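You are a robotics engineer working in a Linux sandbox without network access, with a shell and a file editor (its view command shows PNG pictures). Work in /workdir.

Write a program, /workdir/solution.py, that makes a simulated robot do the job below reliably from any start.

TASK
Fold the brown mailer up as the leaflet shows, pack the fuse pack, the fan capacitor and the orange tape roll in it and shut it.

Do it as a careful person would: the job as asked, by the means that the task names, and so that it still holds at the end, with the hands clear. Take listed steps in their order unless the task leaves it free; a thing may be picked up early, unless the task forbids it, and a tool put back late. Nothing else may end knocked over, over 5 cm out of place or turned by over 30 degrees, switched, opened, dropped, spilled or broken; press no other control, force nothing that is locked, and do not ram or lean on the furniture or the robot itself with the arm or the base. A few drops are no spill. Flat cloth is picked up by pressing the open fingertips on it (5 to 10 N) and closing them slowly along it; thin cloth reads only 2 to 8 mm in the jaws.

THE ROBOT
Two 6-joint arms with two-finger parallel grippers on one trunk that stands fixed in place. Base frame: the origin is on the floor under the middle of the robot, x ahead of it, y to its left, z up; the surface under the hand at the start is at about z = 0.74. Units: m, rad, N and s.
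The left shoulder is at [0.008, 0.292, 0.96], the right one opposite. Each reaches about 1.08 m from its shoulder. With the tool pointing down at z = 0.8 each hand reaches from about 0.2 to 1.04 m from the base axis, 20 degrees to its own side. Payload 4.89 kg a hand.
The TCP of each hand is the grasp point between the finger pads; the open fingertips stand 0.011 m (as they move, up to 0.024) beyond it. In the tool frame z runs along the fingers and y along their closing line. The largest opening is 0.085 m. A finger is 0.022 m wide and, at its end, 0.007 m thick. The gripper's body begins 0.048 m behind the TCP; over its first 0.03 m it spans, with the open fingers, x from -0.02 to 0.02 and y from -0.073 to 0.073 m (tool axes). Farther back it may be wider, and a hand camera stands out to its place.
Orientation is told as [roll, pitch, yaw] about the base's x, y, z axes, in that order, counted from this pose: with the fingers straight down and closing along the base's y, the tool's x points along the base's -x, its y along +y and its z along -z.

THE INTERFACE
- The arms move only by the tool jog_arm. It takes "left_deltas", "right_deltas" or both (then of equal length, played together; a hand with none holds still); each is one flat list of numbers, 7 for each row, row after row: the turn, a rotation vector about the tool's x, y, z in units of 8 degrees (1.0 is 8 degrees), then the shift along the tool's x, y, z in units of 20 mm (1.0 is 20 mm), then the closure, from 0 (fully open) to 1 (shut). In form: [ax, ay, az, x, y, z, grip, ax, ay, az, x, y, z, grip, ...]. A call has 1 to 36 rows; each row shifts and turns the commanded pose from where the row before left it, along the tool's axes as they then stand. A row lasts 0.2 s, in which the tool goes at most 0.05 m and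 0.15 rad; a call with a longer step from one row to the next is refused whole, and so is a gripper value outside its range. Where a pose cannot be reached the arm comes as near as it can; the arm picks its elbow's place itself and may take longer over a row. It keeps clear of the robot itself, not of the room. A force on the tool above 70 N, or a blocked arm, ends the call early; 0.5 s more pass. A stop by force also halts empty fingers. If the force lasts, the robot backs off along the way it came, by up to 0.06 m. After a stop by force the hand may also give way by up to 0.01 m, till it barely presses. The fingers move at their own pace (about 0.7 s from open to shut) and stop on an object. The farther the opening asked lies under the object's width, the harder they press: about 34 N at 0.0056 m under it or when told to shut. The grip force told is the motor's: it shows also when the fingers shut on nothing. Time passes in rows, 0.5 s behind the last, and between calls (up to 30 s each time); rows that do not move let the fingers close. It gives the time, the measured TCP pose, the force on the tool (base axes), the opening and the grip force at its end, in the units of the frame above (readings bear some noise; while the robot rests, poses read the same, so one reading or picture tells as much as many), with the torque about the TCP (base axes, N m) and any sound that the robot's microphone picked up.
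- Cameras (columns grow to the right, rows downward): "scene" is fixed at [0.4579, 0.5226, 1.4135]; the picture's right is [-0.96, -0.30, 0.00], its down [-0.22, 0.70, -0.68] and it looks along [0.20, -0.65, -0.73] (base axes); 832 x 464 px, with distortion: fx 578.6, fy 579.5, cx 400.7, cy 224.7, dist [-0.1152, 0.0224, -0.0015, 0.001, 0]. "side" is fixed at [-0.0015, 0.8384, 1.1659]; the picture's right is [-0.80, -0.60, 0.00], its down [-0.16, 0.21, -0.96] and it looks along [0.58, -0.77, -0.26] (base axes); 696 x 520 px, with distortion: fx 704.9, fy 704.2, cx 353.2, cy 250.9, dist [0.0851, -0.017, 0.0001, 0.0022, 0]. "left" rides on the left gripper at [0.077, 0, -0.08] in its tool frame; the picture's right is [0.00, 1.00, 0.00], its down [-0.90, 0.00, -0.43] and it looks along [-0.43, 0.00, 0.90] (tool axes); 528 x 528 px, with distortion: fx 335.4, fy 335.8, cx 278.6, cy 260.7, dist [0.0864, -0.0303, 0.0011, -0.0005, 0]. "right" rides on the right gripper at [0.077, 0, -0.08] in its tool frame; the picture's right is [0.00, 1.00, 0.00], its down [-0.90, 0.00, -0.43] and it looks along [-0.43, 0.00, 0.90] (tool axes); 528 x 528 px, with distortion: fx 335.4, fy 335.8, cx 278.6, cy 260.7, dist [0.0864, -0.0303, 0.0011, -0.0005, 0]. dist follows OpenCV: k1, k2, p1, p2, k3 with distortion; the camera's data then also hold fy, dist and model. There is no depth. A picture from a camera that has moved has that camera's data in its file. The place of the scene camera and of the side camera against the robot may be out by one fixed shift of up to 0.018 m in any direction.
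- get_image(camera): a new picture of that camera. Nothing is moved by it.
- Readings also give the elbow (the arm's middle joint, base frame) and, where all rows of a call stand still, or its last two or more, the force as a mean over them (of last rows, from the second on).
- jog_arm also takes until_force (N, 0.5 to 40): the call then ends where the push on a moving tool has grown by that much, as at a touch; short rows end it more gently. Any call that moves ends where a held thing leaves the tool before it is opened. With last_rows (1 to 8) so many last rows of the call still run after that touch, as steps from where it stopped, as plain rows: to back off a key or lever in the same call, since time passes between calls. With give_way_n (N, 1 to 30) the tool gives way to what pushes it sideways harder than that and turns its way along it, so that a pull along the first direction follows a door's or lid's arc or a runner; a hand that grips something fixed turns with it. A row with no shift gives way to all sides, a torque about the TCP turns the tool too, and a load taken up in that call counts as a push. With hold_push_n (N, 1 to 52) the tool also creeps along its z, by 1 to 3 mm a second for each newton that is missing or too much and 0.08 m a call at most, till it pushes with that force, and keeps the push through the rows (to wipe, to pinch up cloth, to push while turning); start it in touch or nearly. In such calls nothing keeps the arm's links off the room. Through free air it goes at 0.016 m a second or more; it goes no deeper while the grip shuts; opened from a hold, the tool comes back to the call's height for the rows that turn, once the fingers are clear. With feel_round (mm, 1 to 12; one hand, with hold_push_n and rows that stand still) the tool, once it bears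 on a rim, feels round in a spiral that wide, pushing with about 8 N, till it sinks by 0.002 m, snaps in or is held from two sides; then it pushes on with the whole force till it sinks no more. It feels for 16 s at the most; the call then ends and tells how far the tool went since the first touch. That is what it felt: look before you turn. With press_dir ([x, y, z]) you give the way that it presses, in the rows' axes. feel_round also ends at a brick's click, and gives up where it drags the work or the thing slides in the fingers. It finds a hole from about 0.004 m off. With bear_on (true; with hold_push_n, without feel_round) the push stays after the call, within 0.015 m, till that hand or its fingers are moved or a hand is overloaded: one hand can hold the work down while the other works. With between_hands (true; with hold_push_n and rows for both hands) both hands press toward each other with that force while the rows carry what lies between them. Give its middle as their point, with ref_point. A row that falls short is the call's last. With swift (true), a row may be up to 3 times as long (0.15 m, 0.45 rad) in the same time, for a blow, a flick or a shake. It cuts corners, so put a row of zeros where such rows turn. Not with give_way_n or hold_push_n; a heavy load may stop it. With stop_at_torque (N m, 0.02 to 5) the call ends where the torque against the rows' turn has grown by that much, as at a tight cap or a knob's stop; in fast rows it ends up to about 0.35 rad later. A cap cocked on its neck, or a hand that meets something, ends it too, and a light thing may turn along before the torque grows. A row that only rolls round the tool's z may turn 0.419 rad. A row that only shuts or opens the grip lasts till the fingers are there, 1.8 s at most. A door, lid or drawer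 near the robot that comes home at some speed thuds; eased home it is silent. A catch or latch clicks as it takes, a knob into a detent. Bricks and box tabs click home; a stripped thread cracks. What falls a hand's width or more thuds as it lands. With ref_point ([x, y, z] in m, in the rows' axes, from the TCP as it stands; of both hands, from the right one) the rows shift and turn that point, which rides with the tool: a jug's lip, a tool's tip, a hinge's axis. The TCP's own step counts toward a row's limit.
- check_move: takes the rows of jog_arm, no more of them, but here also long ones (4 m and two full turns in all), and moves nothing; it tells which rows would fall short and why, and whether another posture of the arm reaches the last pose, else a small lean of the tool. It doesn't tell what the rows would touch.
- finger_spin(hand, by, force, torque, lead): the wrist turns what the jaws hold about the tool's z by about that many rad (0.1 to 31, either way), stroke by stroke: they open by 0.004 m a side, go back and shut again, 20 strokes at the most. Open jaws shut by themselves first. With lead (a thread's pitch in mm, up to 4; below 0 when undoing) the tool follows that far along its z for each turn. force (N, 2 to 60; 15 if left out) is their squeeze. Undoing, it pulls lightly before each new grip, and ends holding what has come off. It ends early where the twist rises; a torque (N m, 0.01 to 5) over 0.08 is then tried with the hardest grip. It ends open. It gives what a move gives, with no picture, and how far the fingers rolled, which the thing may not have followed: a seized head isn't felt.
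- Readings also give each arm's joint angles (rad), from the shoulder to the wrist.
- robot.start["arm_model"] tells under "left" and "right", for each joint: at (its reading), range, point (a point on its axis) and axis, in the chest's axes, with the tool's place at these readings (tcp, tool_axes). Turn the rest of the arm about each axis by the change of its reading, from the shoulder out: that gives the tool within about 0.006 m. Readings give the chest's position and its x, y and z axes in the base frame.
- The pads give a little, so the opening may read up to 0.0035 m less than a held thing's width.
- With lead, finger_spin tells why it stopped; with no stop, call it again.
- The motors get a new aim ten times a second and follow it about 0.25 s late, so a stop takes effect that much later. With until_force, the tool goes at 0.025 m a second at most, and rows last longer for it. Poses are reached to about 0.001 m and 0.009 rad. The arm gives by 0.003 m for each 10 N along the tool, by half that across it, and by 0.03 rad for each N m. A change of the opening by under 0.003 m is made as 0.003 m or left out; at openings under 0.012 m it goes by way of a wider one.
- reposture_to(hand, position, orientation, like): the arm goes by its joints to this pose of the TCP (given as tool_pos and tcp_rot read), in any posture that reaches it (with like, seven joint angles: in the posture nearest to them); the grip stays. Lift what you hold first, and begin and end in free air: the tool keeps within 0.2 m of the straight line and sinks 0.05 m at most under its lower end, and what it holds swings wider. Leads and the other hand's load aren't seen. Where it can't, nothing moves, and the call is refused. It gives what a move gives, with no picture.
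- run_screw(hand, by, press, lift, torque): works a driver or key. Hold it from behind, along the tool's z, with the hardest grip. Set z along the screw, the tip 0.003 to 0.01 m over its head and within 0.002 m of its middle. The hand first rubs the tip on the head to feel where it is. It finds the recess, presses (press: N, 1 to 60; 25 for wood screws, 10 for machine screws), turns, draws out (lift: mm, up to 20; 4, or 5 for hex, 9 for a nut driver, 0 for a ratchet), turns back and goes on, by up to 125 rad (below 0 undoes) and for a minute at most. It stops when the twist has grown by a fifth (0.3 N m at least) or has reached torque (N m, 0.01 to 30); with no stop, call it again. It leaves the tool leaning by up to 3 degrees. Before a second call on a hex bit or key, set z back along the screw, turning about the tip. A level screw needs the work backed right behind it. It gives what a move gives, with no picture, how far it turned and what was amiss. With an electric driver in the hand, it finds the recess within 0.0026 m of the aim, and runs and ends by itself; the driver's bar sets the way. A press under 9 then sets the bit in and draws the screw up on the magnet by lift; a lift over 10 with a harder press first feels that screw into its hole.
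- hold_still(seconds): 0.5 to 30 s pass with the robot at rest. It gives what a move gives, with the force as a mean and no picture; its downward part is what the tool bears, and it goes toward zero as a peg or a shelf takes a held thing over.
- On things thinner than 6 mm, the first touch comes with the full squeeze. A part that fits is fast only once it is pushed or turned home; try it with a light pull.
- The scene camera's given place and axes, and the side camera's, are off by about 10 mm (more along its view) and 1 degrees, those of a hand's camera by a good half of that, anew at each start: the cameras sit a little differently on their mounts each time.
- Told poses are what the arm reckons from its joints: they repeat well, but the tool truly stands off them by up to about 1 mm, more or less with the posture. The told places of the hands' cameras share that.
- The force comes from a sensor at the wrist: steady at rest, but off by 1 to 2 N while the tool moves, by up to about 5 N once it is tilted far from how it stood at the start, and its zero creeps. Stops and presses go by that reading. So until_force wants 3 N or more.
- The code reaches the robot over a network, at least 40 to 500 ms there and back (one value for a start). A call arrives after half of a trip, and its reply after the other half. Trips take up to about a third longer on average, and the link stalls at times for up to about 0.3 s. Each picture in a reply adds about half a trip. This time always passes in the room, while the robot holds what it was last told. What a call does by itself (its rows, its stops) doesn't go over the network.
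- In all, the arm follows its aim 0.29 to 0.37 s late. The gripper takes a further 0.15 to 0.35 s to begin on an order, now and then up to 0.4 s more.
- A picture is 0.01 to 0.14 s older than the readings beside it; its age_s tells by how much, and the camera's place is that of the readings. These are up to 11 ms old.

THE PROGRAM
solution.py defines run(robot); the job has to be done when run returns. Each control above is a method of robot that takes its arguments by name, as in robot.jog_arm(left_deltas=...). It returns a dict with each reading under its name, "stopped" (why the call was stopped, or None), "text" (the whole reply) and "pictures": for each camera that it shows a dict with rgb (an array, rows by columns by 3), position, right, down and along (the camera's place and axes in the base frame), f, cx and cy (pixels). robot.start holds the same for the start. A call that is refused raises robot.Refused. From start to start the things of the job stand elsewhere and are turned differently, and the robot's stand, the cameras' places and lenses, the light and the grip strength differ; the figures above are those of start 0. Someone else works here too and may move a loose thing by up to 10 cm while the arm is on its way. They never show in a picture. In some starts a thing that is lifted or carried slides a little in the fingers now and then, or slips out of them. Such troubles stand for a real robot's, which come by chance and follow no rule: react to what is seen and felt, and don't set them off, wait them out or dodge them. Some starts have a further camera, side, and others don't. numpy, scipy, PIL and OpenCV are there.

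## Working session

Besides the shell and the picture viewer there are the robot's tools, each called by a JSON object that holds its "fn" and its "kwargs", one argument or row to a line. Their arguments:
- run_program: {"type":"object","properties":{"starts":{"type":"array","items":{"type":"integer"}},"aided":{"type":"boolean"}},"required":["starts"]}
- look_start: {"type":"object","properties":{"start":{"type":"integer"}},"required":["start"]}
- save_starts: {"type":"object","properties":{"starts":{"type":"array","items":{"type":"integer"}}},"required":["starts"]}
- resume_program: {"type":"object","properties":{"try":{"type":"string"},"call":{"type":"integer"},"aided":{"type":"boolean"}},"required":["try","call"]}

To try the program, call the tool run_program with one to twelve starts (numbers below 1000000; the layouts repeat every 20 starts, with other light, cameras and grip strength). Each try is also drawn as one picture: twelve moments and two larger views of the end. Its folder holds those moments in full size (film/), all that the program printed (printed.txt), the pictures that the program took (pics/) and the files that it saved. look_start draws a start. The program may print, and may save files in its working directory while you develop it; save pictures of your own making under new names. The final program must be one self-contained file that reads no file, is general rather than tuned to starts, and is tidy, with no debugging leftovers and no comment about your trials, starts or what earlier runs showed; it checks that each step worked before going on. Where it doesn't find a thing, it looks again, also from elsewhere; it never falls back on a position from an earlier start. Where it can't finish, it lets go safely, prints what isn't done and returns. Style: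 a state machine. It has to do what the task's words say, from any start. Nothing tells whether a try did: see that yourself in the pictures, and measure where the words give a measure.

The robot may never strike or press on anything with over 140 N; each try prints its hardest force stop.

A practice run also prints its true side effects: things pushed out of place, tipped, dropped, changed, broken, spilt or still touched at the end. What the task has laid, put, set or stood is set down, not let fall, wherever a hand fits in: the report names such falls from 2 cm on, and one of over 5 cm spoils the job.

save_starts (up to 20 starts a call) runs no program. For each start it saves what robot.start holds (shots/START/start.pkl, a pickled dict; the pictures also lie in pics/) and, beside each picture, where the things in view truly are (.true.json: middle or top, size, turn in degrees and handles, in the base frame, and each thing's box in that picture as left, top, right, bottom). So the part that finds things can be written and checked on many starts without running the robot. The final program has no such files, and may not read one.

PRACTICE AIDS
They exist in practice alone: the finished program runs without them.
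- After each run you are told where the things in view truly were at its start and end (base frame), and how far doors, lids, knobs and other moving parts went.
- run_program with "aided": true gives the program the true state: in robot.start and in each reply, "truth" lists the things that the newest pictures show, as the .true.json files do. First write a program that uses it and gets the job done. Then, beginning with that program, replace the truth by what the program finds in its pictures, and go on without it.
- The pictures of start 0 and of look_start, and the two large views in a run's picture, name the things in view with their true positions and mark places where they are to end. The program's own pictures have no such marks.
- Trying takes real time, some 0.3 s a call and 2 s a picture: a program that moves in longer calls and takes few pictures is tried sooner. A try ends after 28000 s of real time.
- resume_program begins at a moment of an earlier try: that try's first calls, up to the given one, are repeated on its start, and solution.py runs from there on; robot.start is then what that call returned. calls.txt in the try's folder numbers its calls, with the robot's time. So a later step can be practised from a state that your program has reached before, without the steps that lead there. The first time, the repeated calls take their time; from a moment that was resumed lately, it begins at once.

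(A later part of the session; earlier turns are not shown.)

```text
truly, at the start (base frame, m): brown mailer middle [0.649, 0.153, 0.741], turned 146.0 degrees; fuse pack middle [0.709, 0.355, 0.749], turned 87.0 degrees; brown mailer inside top [0.647, 0.15, 0.743], turned 146.0 degrees; fan capacitor middle [0.631, -0.259, 0.749], turned -57.0 degrees; orange tape roll middle [0.712, -0.324, 0.749], turned 170.0 degrees; brown mailer right front ear middle [0.604, 0.29, 0.741], turned to -0.0 degrees (shut 90.0, open 0.0); brown mailer front wall middle [0.7, 0.228, 0.741], turned to -0.0 degrees (shut 90.0, open 0.0); brown mailer right outer wall middle [0.541, 0.225, 0.741], turned to -0.0 degrees (shut 90.0, open 0.0); brown mailer right wall top middle [0.508, 0.247, 0.741], turned to 0.0 degrees (shut 90.0, open 0.0); brown mailer left front ear middle [0.794, 0.164, 0.741], turned to -0.0 degrees (shut 90.0, open 0.0); brown mailer left lid wing middle [0.641, -0.056, 0.741], turned to 0.0 degrees (shut 90.0, open 0.0); brown mailer right inner wall middle [0.476, 0.269, 0.741], turned to 0.0 degrees (shut 90.0, open 0.0); brown mailer tuck flap middle [0.502, -0.067, 0.741], turned to -0.0 degrees (shut 90.0, open 0.0); brown mailer right back ear middle [0.505, 0.142, 0.741], turned to 0.0 degrees (shut 90.0, open 0.0); brown mailer left outer wall middle [0.757, 0.081, 0.741], turned to -0.0 degrees (shut 90.0, open 0.0); brown mailer back wall middle [0.599, 0.078, 0.741], turned to -0.0 degrees (shut 90.0, open 0.0)
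truly, at the end (base frame, m): brown mailer middle [0.56, -0.001, 0.741], turned -90.0 degrees; fuse pack middle [0.586, 0.007, 0.752], turned 90.0 degrees; brown mailer inside top [0.564, -0.001, 0.743], turned -90.0 degrees; fan capacitor middle [0.541, 0.019, 0.752], turned -90.0 degrees; orange tape roll middle [0.539, -0.047, 0.752], turned 164.0 degrees; brown mailer right wall top middle [0.561, -0.091, 0.814], turned to 91.2 degrees (shut 90.0, open 0.0); brown mailer left wall top middle [0.56, 0.089, 0.814], turned to 92.6 degrees (shut 90.0, open 0.0); brown mailer right lid wing middle [0.563, -0.083, 0.785], turned to 89.2 degrees (shut 90.0, open 0.0); brown mailer left lid wing middle [0.562, 0.082, 0.785], turned to 89.2 degrees (shut 90.0, open 0.0); brown mailer right outer wall middle [0.561, -0.094, 0.778], turned to 89.6 degrees (shut 90.0, open 0.0); brown mailer left outer wall middle [0.56, 0.093, 0.778], turned to 89.7 degrees (shut 90.0, open 0.0); brown mailer right inner wall middle [0.561, -0.087, 0.778], turned to 88.2 degrees (shut 90.0, open 0.0); brown mailer right front ear middle [0.53, -0.091, 0.777], turned to 89.5 degrees (shut 90.0, open 0.0); brown mailer left inner wall middle [0.56, 0.086, 0.778], turned to 86.8 degrees (shut 90.0, open 0.0); brown mailer left front ear middle [0.529, 0.089, 0.777], turned to 90.0 degrees (shut 90.0, open 0.0); brown mailer right back ear middle [0.59, -0.091, 0.776], turned to 89.5 degrees (shut 90.0, open 0.0)
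truly, parts that move: brown mailer right front ear turns from 90 (shut) to 0 (open) degrees: -0 at the start, -0 to 168.9 on the way, 89.5 at the end; brown mailer front wall turns from 90 (shut) to 0 (open) degrees: -0 at the start, -0.1 to 119 on the way, 89.3 at the end; brown mailer right outer wall turns from 90 (shut) to 0 (open) degrees: -0 at the start, -0.9 to 90.5 on the way, 89.6 at the end; brown mailer right wall top turns from 90 (shut) to 0 (open) degrees: 0 at the start, 0 to 98.1 on the way, 91.2 at the end; brown mailer left front ear turns from 90 (shut) to 0 (open) degrees: -0 at the start, -0 to 168.7 on the way, 90 at the end; brown mailer left lid wing turns from 90 (shut) to 0 (open) degrees: 0 at the start, 0 to 155.7 on the way, 89.2 at the end; brown mailer right inner wall turns from 90 (shut) to 0 (open) degrees: 0 at the start, 0 to 109.5 on the way, 88.2 at the end; brown mailer tuck flap turns from 90 (shut) to 0 (open) degrees: -0 at the start, -0.9 to 117.3 on the way, 88.3 at the end
The mailer is folded, packed and shut.

start 72: the program ran to its end; ended at 726 s after 319 calls; force stops 0; side effects: none; picture: runs/051_start72/film.png
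truly, at the start (base frame, m): brown mailer middle [0.706, -0.09, 0.741], turned -67.0 degrees; fuse pack middle [0.8, 0.231, 0.749], turned -6.0 degrees; brown mailer inside top [0.71, -0.088, 0.743], turned -67.0 degrees; fan capacitor middle [0.904, -0.213, 0.749], turned 121.0 degrees; orange tape roll middle [0.65, -0.346, 0.749], turned -28.0 degrees; brown mailer right front ear middle [0.669, -0.229, 0.741], turned to -0.0 degrees (shut 90.0, open 0.0); brown mailer left inner wall middle [0.624, 0.103, 0.741], turned to 0.0 degrees (shut 90.0, open 0.0); brown mailer left wall top middle [0.64, 0.067, 0.741], turned to 0.0 degrees (shut 90.0, open 0.0); brown mailer left outer wall middle [0.655, 0.03, 0.741], turned to -0.0 degrees (shut 90.0, open 0.0); brown mailer left front ear middle [0.579, -0.02, 0.741], turned to -0.0 degrees (shut 90.0, open 0.0); brown mailer right wall top middle [0.772, -0.246, 0.741], turned to 0.0 degrees (shut 90.0, open 0.0); brown mailer right inner wall middle [0.788, -0.282, 0.741], turned to 0.0 degrees (shut 90.0, open 0.0); brown mailer right outer wall middle [0.757, -0.209, 0.741], turned to -0.0 degrees (shut 90.0, open 0.0); brown mailer front wall middle [0.623, -0.125, 0.741], turned to -0.0 degrees (shut 90.0, open 0.0); brown mailer left back ear middle [0.743, 0.05, 0.741], turned to 0.0 degrees (shut 90.0, open 0.0); brown mailer right back ear middle [0.833, -0.16, 0.741], turned to 0.0 degrees (shut 90.0, open 0.0)
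truly, at the end (base frame, m): brown mailer middle [0.632, 0.001, 0.741], turned -90.0 degrees; fuse pack middle [0.659, 0.008, 0.752], turned -90.0 degrees; brown mailer inside top [0.636, 0.001, 0.743], turned -90.0 degrees; fan capacitor middle [0.606, 0.02, 0.752], turned 90.0 degrees; orange tape roll middle [0.614, -0.047, 0.752], turned -24.0 degrees; brown mailer right wall top middle [0.632, -0.089, 0.814], turned to 91.3 degrees (shut 90.0, open 0.0); brown mailer left wall top middle [0.631, 0.092, 0.814], turned to 92.5 degrees (shut 90.0, open 0.0); brown mailer right lid wing middle [0.634, -0.081, 0.785], turned to 89.2 degrees (shut 90.0, open 0.0); brown mailer left lid wing middle [0.633, 0.084, 0.785], turned to 89.2 degrees (shut 90.0, open 0.0); brown mailer right outer wall middle [0.632, -0.092, 0.778], turned to 89.6 degrees (shut 90.0, open 0.0); brown mailer right inner wall middle [0.632, -0.085, 0.778], turned to 88.1 degrees (shut 90.0, open 0.0); brown mailer left outer wall middle [0.631, 0.095, 0.778], turned to 89.6 degrees (shut 90.0, open 0.0); brown mailer right front ear middle [0.602, -0.089, 0.777], turned to 89.5 degrees (shut 90.0, open 0.0); brown mailer left inner wall middle [0.631, 0.088, 0.778], turned to 86.9 degrees (shut 90.0, open 0.0); brown mailer right back ear middle [0.661, -0.089, 0.776], turned to 89.5 degrees (shut 90.0, open 0.0); brown mailer left front ear middle [0.601, 0.091, 0.777], turned to 89.5 degrees (shut 90.0, open 0.0)
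truly, parts that move: brown mailer right front ear turns from 90 (shut) to 0 (open) degrees: -0 at the start, -0 to 170.4 on the way, 89.5 at the end; brown mailer left inner wall turns from 90 (shut) to 0 (open) degrees: 0 at the start, 0 to 109.6 on the way, 86.9 at the end; brown mailer left wall top turns from 90 (shut) to 0 (open) degrees: 0 at the start, 0 to 99.2 on the way, 92.5 at the end; brown mailer left outer wall turns from 90 (shut) to 0 (open) degrees: -0 at the start, -2.1 to 90.5 on the way, 89.6 at the end; brown mailer left front ear turns from 90 (shut) to 0 (open) degrees: -0 at the start, -0 to 167.8 on the way, 89.5 at the end; brown mailer right wall top turns from 90 (shut) to 0 (open) degrees: 0 at the start, 0 to 98.1 on the way, 91.3 at the end; brown mailer right inner wall turns from 90 (shut) to 0 (open) degrees: 0 at the start, 0 to 109.3 on the way, 88.1 at the end; brown mailer right outer wall turns from 90 (shut) to 0 (open) degrees: -0 at the start, -0.7 to 90.5 on the way, 89.6 at the end
The mailer is folded, packed and shut.

start 75: the program ran to its end; ended at 781 s after 332 calls; force stops 0; side effects: none; picture: runs/051_start75/film.png
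truly, at the start (base frame, m): brown mailer middle [0.693, -0.034, 0.741], turned -108.0 degrees; fuse pack middle [0.681, 0.38, 0.749], turned 59.0 degrees; brown mailer inside top [0.697, -0.035, 0.743], turned -108.0 degrees; fan capacitor middle [0.719, -0.337, 0.749], turned 44.0 degrees; orange tape roll middle [0.914, -0.268, 0.749], turned 26.0 degrees; brown mailer left inner wall middle [0.76, 0.165, 0.741], turned to 0.0 degrees (shut 90.0, open 0.0); brown mailer left wall top middle [0.747, 0.128, 0.741], turned to 0.0 degrees (shut 90.0, open 0.0); brown mailer right inner wall middle [0.627, -0.232, 0.741], turned to 0.0 degrees (shut 90.0, open 0.0); brown mailer left front ear middle [0.645, 0.103, 0.741], turned to -0.0 degrees (shut 90.0, open 0.0); brown mailer right wall top middle [0.64, -0.195, 0.741], turned to 0.0 degrees (shut 90.0, open 0.0); brown mailer left outer wall middle [0.735, 0.09, 0.741], turned to -0.0 degrees (shut 90.0, open 0.0); brown mailer right outer wall middle [0.652, -0.157, 0.741], turned to -0.0 degrees (shut 90.0, open 0.0); brown mailer right front ear middle [0.573, -0.113, 0.741], turned to -0.0 degrees (shut 90.0, open 0.0); brown mailer right back ear middle [0.742, -0.17, 0.741], turned to 0.0 degrees (shut 90.0, open 0.0); brown mailer left back ear middle [0.814, 0.046, 0.741], turned to 0.0 degrees (shut 90.0, open 0.0); brown mailer front wall middle [0.608, -0.005, 0.741], turned to -0.0 degrees (shut 90.0, open 0.0)
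truly, at the end (base frame, m): brown mailer middle [0.634, 0.001, 0.741], turned -89.0 degrees; fuse pack middle [0.661, 0.008, 0.752], turned 91.0 degrees; brown mailer inside top [0.638, 0.001, 0.743], turned -89.0 degrees; fan capacitor middle [0.612, 0.02, 0.752], turned 90.0 degrees; orange tape roll middle [0.614, -0.046, 0.752], turned 20.0 degrees; brown mailer left wall top middle [0.633, 0.091, 0.814], turned to 92.9 degrees (shut 90.0, open 0.0); brown mailer right wall top middle [0.635, -0.089, 0.814], turned to 91.8 degrees (shut 90.0, open 0.0); brown mailer left lid wing middle [0.635, 0.084, 0.785], turned to 89.2 degrees (shut 90.0, open 0.0); brown mailer right lid wing middle [0.637, -0.081, 0.785], turned to 89.2 degrees (shut 90.0, open 0.0); brown mailer left outer wall middle [0.632, 0.095, 0.778], turned to 89.6 degrees (shut 90.0, open 0.0); brown mailer right outer wall middle [0.635, -0.092, 0.778], turned to 89.6 degrees (shut 90.0, open 0.0); brown mailer left inner wall middle [0.633, 0.087, 0.778], turned to 86.5 degrees (shut 90.0, open 0.0); brown mailer right inner wall middle [0.635, -0.085, 0.778], turned to 87.7 degrees (shut 90.0, open 0.0); brown mailer left front ear middle [0.602, 0.091, 0.777], turned to 89.5 degrees (shut 90.0, open 0.0); brown mailer right front ear middle [0.604, -0.089, 0.777], turned to 89.5 degrees (shut 90.0, open 0.0); brown mailer left back ear middle [0.662, 0.092, 0.776], turned to 89.5 degrees (shut 90.0, open 0.0)
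truly, parts that move: brown mailer left inner wall turns from 90 (shut) to 0 (open) degrees: 0 at the start, 0 to 109.7 on the way, 86.5 at the end; brown mailer left wall top turns from 90 (shut) to 0 (open) degrees: 0 at the start, 0 to 99.1 on the way, 92.9 at the end; brown mailer right inner wall turns from 90 (shut) to 0 (open) degrees: 0 at the start, 0 to 110.4 on the way, 87.7 at the end; brown mailer left front ear turns from 90 (shut) to 0 (open) degrees: -0 at the start, -0 to 169.8 on the way, 89.5 at the end; brown mailer right wall top turns from 90 (shut) to 0 (open) degrees: 0 at the start, 0 to 98.9 on the way, 91.8 at the end; brown mailer left outer wall turns from 90 (shut) to 0 (open) degrees: -0 at the start, -2.9 to 90.5 on the way, 89.6 at the end; brown mailer right outer wall turns from 90 (shut) to 0 (open) degrees: -0 at the start, -1 to 90.5 on the way, 89.6 at the end; brown mailer right front ear turns from 90 (shut) to 0 (open) degrees: -0 at the start, -0 to 168.2 on the way, 89.5 at the end
The mailer is folded, packed and shut.

start 78: the program ran to its end; ended at 779 s after 340 calls; force stops 0; side effects: none; picture: runs/051_start78/film.png
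truly, at the start (base frame, m): brown mailer middle [0.659, -0.071, 0.741], turned 126.0 degrees; fuse pack middle [0.773, 0.174, 0.749], turned 15.0 degrees; brown mailer inside top [0.655, -0.073, 0.743], turned 126.0 degrees; fan capacitor middle [0.502, -0.383, 0.749], turned 47.0 degrees; orange tape roll middle [0.558, -0.495, 0.749], turned 76.0 degrees; brown mailer right inner wall middle [0.535, 0.098, 0.741], turned to 0.0 degrees (shut 90.0, open 0.0); brown mailer right wall top middle [0.558, 0.066, 0.741], turned to 0.0 degrees (shut 90.0, open 0.0); brown mailer right outer wall middle [0.582, 0.034, 0.741], turned to -0.0 degrees (shut 90.0, open 0.0); brown mailer right front ear middle [0.663, 0.074, 0.741], turned to -0.0 degrees (shut 90.0, open 0.0); brown mailer right back ear middle [0.519, -0.032, 0.741], turned to 0.0 degrees (shut 90.0, open 0.0); brown mailer left lid wing middle [0.579, -0.265, 0.741], turned to 0.0 degrees (shut 90.0, open 0.0); brown mailer tuck flap middle [0.445, -0.227, 0.741], turned to -0.0 degrees (shut 90.0, open 0.0); brown mailer right lid wing middle [0.45, -0.089, 0.741], turned to 0.0 degrees (shut 90.0, open 0.0); brown mailer front wall middle [0.731, -0.018, 0.741], turned to 0.0 degrees (shut 90.0, open 0.0); brown mailer back wall middle [0.586, -0.125, 0.741], turned to -0.0 degrees (shut 90.0, open 0.0); brown mailer lid middle [0.514, -0.177, 0.741], turned to -0.0 degrees (shut 90.0, open 0.0)
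truly, at the end (base frame, m): brown mailer middle [0.558, 0.002, 0.741], turned -90.0 degrees; fuse pack middle [0.583, 0.009, 0.752], turned 89.0 degrees; brown mailer inside top [0.562, 0.002, 0.743], turned -90.0 degrees; fan capacitor middle [0.534, 0.023, 0.752], turned 90.0 degrees; orange tape roll middle [0.54, -0.043, 0.752], turned 75.0 degrees; brown mailer left wall top middle [0.557, 0.092, 0.814], turned to 93.1 degrees (shut 90.0, open 0.0); brown mailer right wall top middle [0.559, -0.088, 0.814], turned to 91.0 degrees (shut 90.0, open 0.0); brown mailer left lid wing middle [0.559, 0.083, 0.786], turned to 92.0 degrees (shut 90.0, open 0.0); brown mailer right lid wing middle [0.56, -0.079, 0.786], turned to 91.7 degrees (shut 90.0, open 0.0); brown mailer left outer wall middle [0.557, 0.095, 0.778], turned to 89.6 degrees (shut 90.0, open 0.0); brown mailer right outer wall middle [0.559, -0.092, 0.778], turned to 89.6 degrees (shut 90.0, open 0.0); brown mailer right inner wall middle [0.559, -0.085, 0.778], turned to 88.4 degrees (shut 90.0, open 0.0); brown mailer left inner wall middle [0.557, 0.088, 0.778], turned to 86.3 degrees (shut 90.0, open 0.0); brown mailer left front ear middle [0.527, 0.092, 0.777], turned to 89.5 degrees (shut 90.0, open 0.0); brown mailer right front ear middle [0.528, -0.088, 0.777], turned to 89.6 degrees (shut 90.0, open 0.0); brown mailer left back ear middle [0.587, 0.092, 0.776], turned to 89.6 degrees (shut 90.0, open 0.0)
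truly, parts that move: brown mailer right inner wall turns from 90 (shut) to 0 (open) degrees: 0 at the start, 0 to 111 on the way, 88.4 at the end; brown mailer right wall top turns from 90 (shut) to 0 (open) degrees: 0 at the start, 0 to 94.4 on the way, 91 at the end; brown mailer right outer wall turns from 90 (shut) to 0 (open) degrees: -0 at the start, -2 to 90.5 on the way, 89.6 at the end; brown mailer right front ear turns from 90 (shut) to 0 (open) degrees: -0 at the start, -0 to 169.7 on the way, 89.6 at the end; brown mailer right back ear turns from 90 (shut) to 0 (open) degrees: 0 at the start, -45.3 to 159.2 on the way, 89.5 at the end; brown mailer left lid wing turns from 90 (shut) to 0 (open) degrees: 0 at the start, 0 to 162.3 on the way, 92 at the end; brown mailer tuck flap turns from 90 (shut) to 0 (open) degrees: -0 at the start, -0.9 to 117.4 on the way, 89 at the end; brown mailer right lid wing turns from 90 (shut) to 0 (open) degrees: 0 at the start, 0 to 161.2 on the way, 91.7 at the end
The mailer is folded, packed and shut.
```

```bash
cd /workdir; ls; ls runs | tail -15; wc -l src/*.py; head -80 runs/051_start63/log.txt | cut -c1-200
```

```text
all_scene.png
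dev
lg
mk.py
pics
runs
shots
solution.py
src
start0
tab.py
tab2.py
v.png
v2.png
048_start57
049_start62
050_start62
051_start60
051_start61
051_start63
051_start64
051_start65
051_start67
051_start68
051_start70
051_start71
051_start72
051_start75
051_start78
   71 src/a_head.py
  316 src/b_eyes.py
  195 src/c_arms.py
  149 src/d_poses.py
  663 src/e_job.py
   78 src/z_dev.py
 1472 total
== survey after call 0 box None edge None  {}  {} true 
1 scan:821 l[560 271 560]e[0 1 0]w85.2/0 r[560 -270 559]e[0 0 -1]w85.2/0 F[1 0 0][0 0 0]  
2 pic left
3 pic right
4 scan:821 l[639 270 520]e[-1 0 0]w85.2/0 r[640 -271 521]e[0 -1 1]w85.2/0 F[-1 0 0][0 0 0]  
5 pic left
6 pic right
sides -640.0 612.0
== feel_table after call 6 box [511 8 -92] edge [352 0 -2]  {'fuse': '[685 310 74]', 'oran': '[454 -312 88]', 'fan ': '[677 -223 -35]'}  {} true 
7 feel_table:859 r[480 -380 280]e[0 0 0]w85.2/0 F[0 0 0][0 0 0]  
8 feel_table:862 l[0 0 61]e[0 0 -1]w0.0/24 F[-1 0 0][0 0 0]  
9 feel_table:863 l[1 0 3]e[1 0 21]w0.0/20 F[0 0 1][0 0 0]  stopped in row 14 (left hand): TOUCH
table 740.400059999959 [-0. -0.  1.]
11 feel_table:869 l[-1 0 81]e[-1 0 -1]w0.0/24 F[0 0 -1][0 0 0]  
== survey after call 11 box [511 8 -92] edge [352 0 -2]  {'fuse': '[685 310 74]', 'oran': '[454 -312 88]', 'fan ': '[677 -223 -35]'}  {} true 
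12 scan:821 l[561 272 559]e[1 2 -1]w85.2/0 r[560 -268 559]e[0 2 -1]w85.2/0 F[0 0 1][0 0 0]  
13 pic left
14 pic right
15 scan:821 l[640 270 521]e[0 0 1]w85.2/0 r[640 -270 520]e[0 0 0]w85.2/0 F[0 0 0][0 0 1]  
16 pic left
17 pic right
sides -640.0 612.0
== clear after call 17 box [511 8 -92] edge [352 0 -2]  {'fuse': '[685 310 76]', 'oran': '[454 -312 88]', 'fan ': '[677 -223 -38]'}  {} true 
18 set_aside:946 l[480 380 279]e[0 0 -1]w85.2/0 F[0 0 1][0 0 0]  
19 pick:989 r[454 -312 116]e[0 0 1]w85.2/0 F[0 0 0][1 0 0]  
20 pic right
21 pick:996 r[452 -311 31]e[-1 0 0]w82.0/0 F[0 0 1][0 0 1]  
22 pick:997 r[453 -311 5]e[0 0 0]w82.0/0 F[1 0 0][0 0 1]  
23 pick:999 r[452 -311 2]e[0 0 0]w50.4/0 F[0 0 0][0 0 2]  
24 pick:999 r[452 -311 2]e[0 0 0]w50.4/16 F[0 0 0][0 0 2]  
25 set_aside:954 r[428 -344 15]e[0 0 0]w50.4/16 F[0 0 0][1 1 0]  
26 set_down:1023 r[428 -344 5]e[0 0 2]w50.4/17 F[0 0 0][0 0 0]  stopped in row 3 (right hand): TOUCH
27 set_down:1024 r[428 -344 2]e[0 0 0]w74.4/0 F[0 0 0][0 0 1]  
28 set_aside:958 r[428 -344 145]e[0 0 0]w74.8/0 F[0 0 0][0 0 0]  
29 set_aside:946 r[481 -380 279]e[1 0 -1]w85.2/0 F[0 0 0][0 0 0]  
30 pick:989 l[685 309 115]e[0 -1 0]w85.2/0 F[0 0 0][0 0 -1]  
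31 pic left
32 pick:996 l[681 306 31]e[0 0 0]w75.2/0 F[0 0 1][0 0 -1]  
33 pick:997 l[681 306 5]e[0 0 0]w75.2/0 F[0 0 1][0 0 0]  
34 pick:999 l[681 306 3]e[0 0 0]w44.8/3 F[0 0 1][0 0 0]  
35 pick:999 l[681 306 3]e[0 0 0]w44.4/15 F[0 0 1][0 0 0]  
36 set_aside:954 l[693 332 15]e[1 0 0]w44.4/16 F[0 0 0][0 0 0]  
37 set_down:1023 l[692 332 5]e[0 0 2]w44.4/15 F[0 0 1][0 0 0]  stopped in row 3 (left hand): TOUCH
38 set_down:1024 l[692 332 3]e[0 0 0]w68.8/0 F[0 0 1][0 0 0]  
39 set_aside:958 l[692 332 145]e[0 0 0]w68.8/0 F[0 0 0][0 0 -1]  
40 set_aside:946 l[481 380 280]e[1 0 0]w85.2/0 F[1 0 0][0 0 -1]  
41 pick:989 r[676 -222 115]e[-1 1 0]w85.2/0 F[1 0 0][0 -1 0]  
42 pic right
43 pick:996 r[680 -212 31]e[0 0 0]w77.2/0 F[1 0 0][0 0 1]  
44 pick:997 r[680 -212 5]e[0 0 0]w77.2/0 F[1 0 0][0 0 0]  
45 pick:999 r[679 -212 3]e[-1 0 0]w47.2/17 F[1 0 0][0 0 0]  
46 set_aside:954 r[692 -332 15]e[0 0 0]w47.2/16 F[1 0 0][0 0 0]  
47 set_down:1023 r[692 -332 5]e[0 0 2]w47.2/17 F[1 0 0][0 0 2]  stopped in row 3 (right hand): TOUCH
48 set_down:1024 r[692 -332 2]e[0 0 0]w71.2/0 F[1 0 0][0 0 1]  
49 set_aside:958 r[692 -331 145]e[0 1 0]w71.2/0 F[0 0 0][0 0 0]  
== survey after call 49 box [511 8 -92] edge [352 0 -2]  {'fuse': '[692 332 0]', 'oran': '[428 -344 0]', 'fan ': '[692 -332 0]'}  {} true 
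50 scan:821 l[558 271 560]e[-2 1 0]w85.2/0 r[561 -269 560]e[1 1 0]w85.2/0 F[0 0 1][1 0 0]  
51 pic left
52 pic right
53 scan:821 l[640 270 520]e[0 0 0]w85.2/0 r[640 -270 520]e[0 0 0]w85.2/0 F[-1 0 0][0 0 1]  
54 pic left
55 pic right
sides -640.0 612.0
== slide after call 55 box [511 8 -92] edge [352 0 -2]  {'fuse': '[702 346 -2]', 'oran': '[429 -346 -2]', 'fan ': '[689 -331 -2]'}  {} true 
56 slide:969 l[-85 0 4]e[0 0 4]w0.0/24 r[86 -1 3]e[1 -1 3]w0.0/24 F[0 -2 10][0 0 7]  
57 slide:977 l[-60 -75 4]e[-1 2 4]w0.0/24 r[112 -75 3]e[0 0 3]w0.0/24 F[-2 4 10][1 3 6]  
58 slide:978 l[-59 -77 80]e[-1 0 0]w0.0/24 r[112 -76 80]e[0 -1 0]w0.0/24 F[1 0 1][0 1 0]  
== survey after call 58 box [511 8 -92] edge [352 0 -2]  {'fuse': '[702 346 -2]', 'oran': '[429 -346 -2]', 'fan ': '[689 -331 -2]'}  {} true 
59 scan:821 l[560 270 560]e[0 0 0]w85.2/0 r[561 -269 560]e[1 1 0]w85.2/0 F[0 0 1][0 1 0]  
60 pic left
61 pic right
62 scan:821 l[641 269 520]e[1 -1 0]w85.2/0 r[640 -270 520]e[0 0 0]w85.2/0 F[-1 1 0][-1 0 0]  
63 pic left
64 pic right
sides -640.0 612.0
== measure after call 64 box [441 -15 -94] edge [352 0 -2]  {'fuse': '[700 346 -2]', 'oran': '[429 -345 88]', 'fan ': '[689 -332 -2]'}  {} true 
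65 measure:878 r[480 -381 280]e[0 -1 0]w85.2/0 F[0 0 1][0 0 0]  
66 measure:880 l[479 -17 419]e[-2 1 -1]w85.2/0 F[1 0 2][0 0 1]  
67 pic left
68 measure:880 l[481 -18 330]e[0 0 0]w85.2/0 F[0 0 0][0 0 0]  
```

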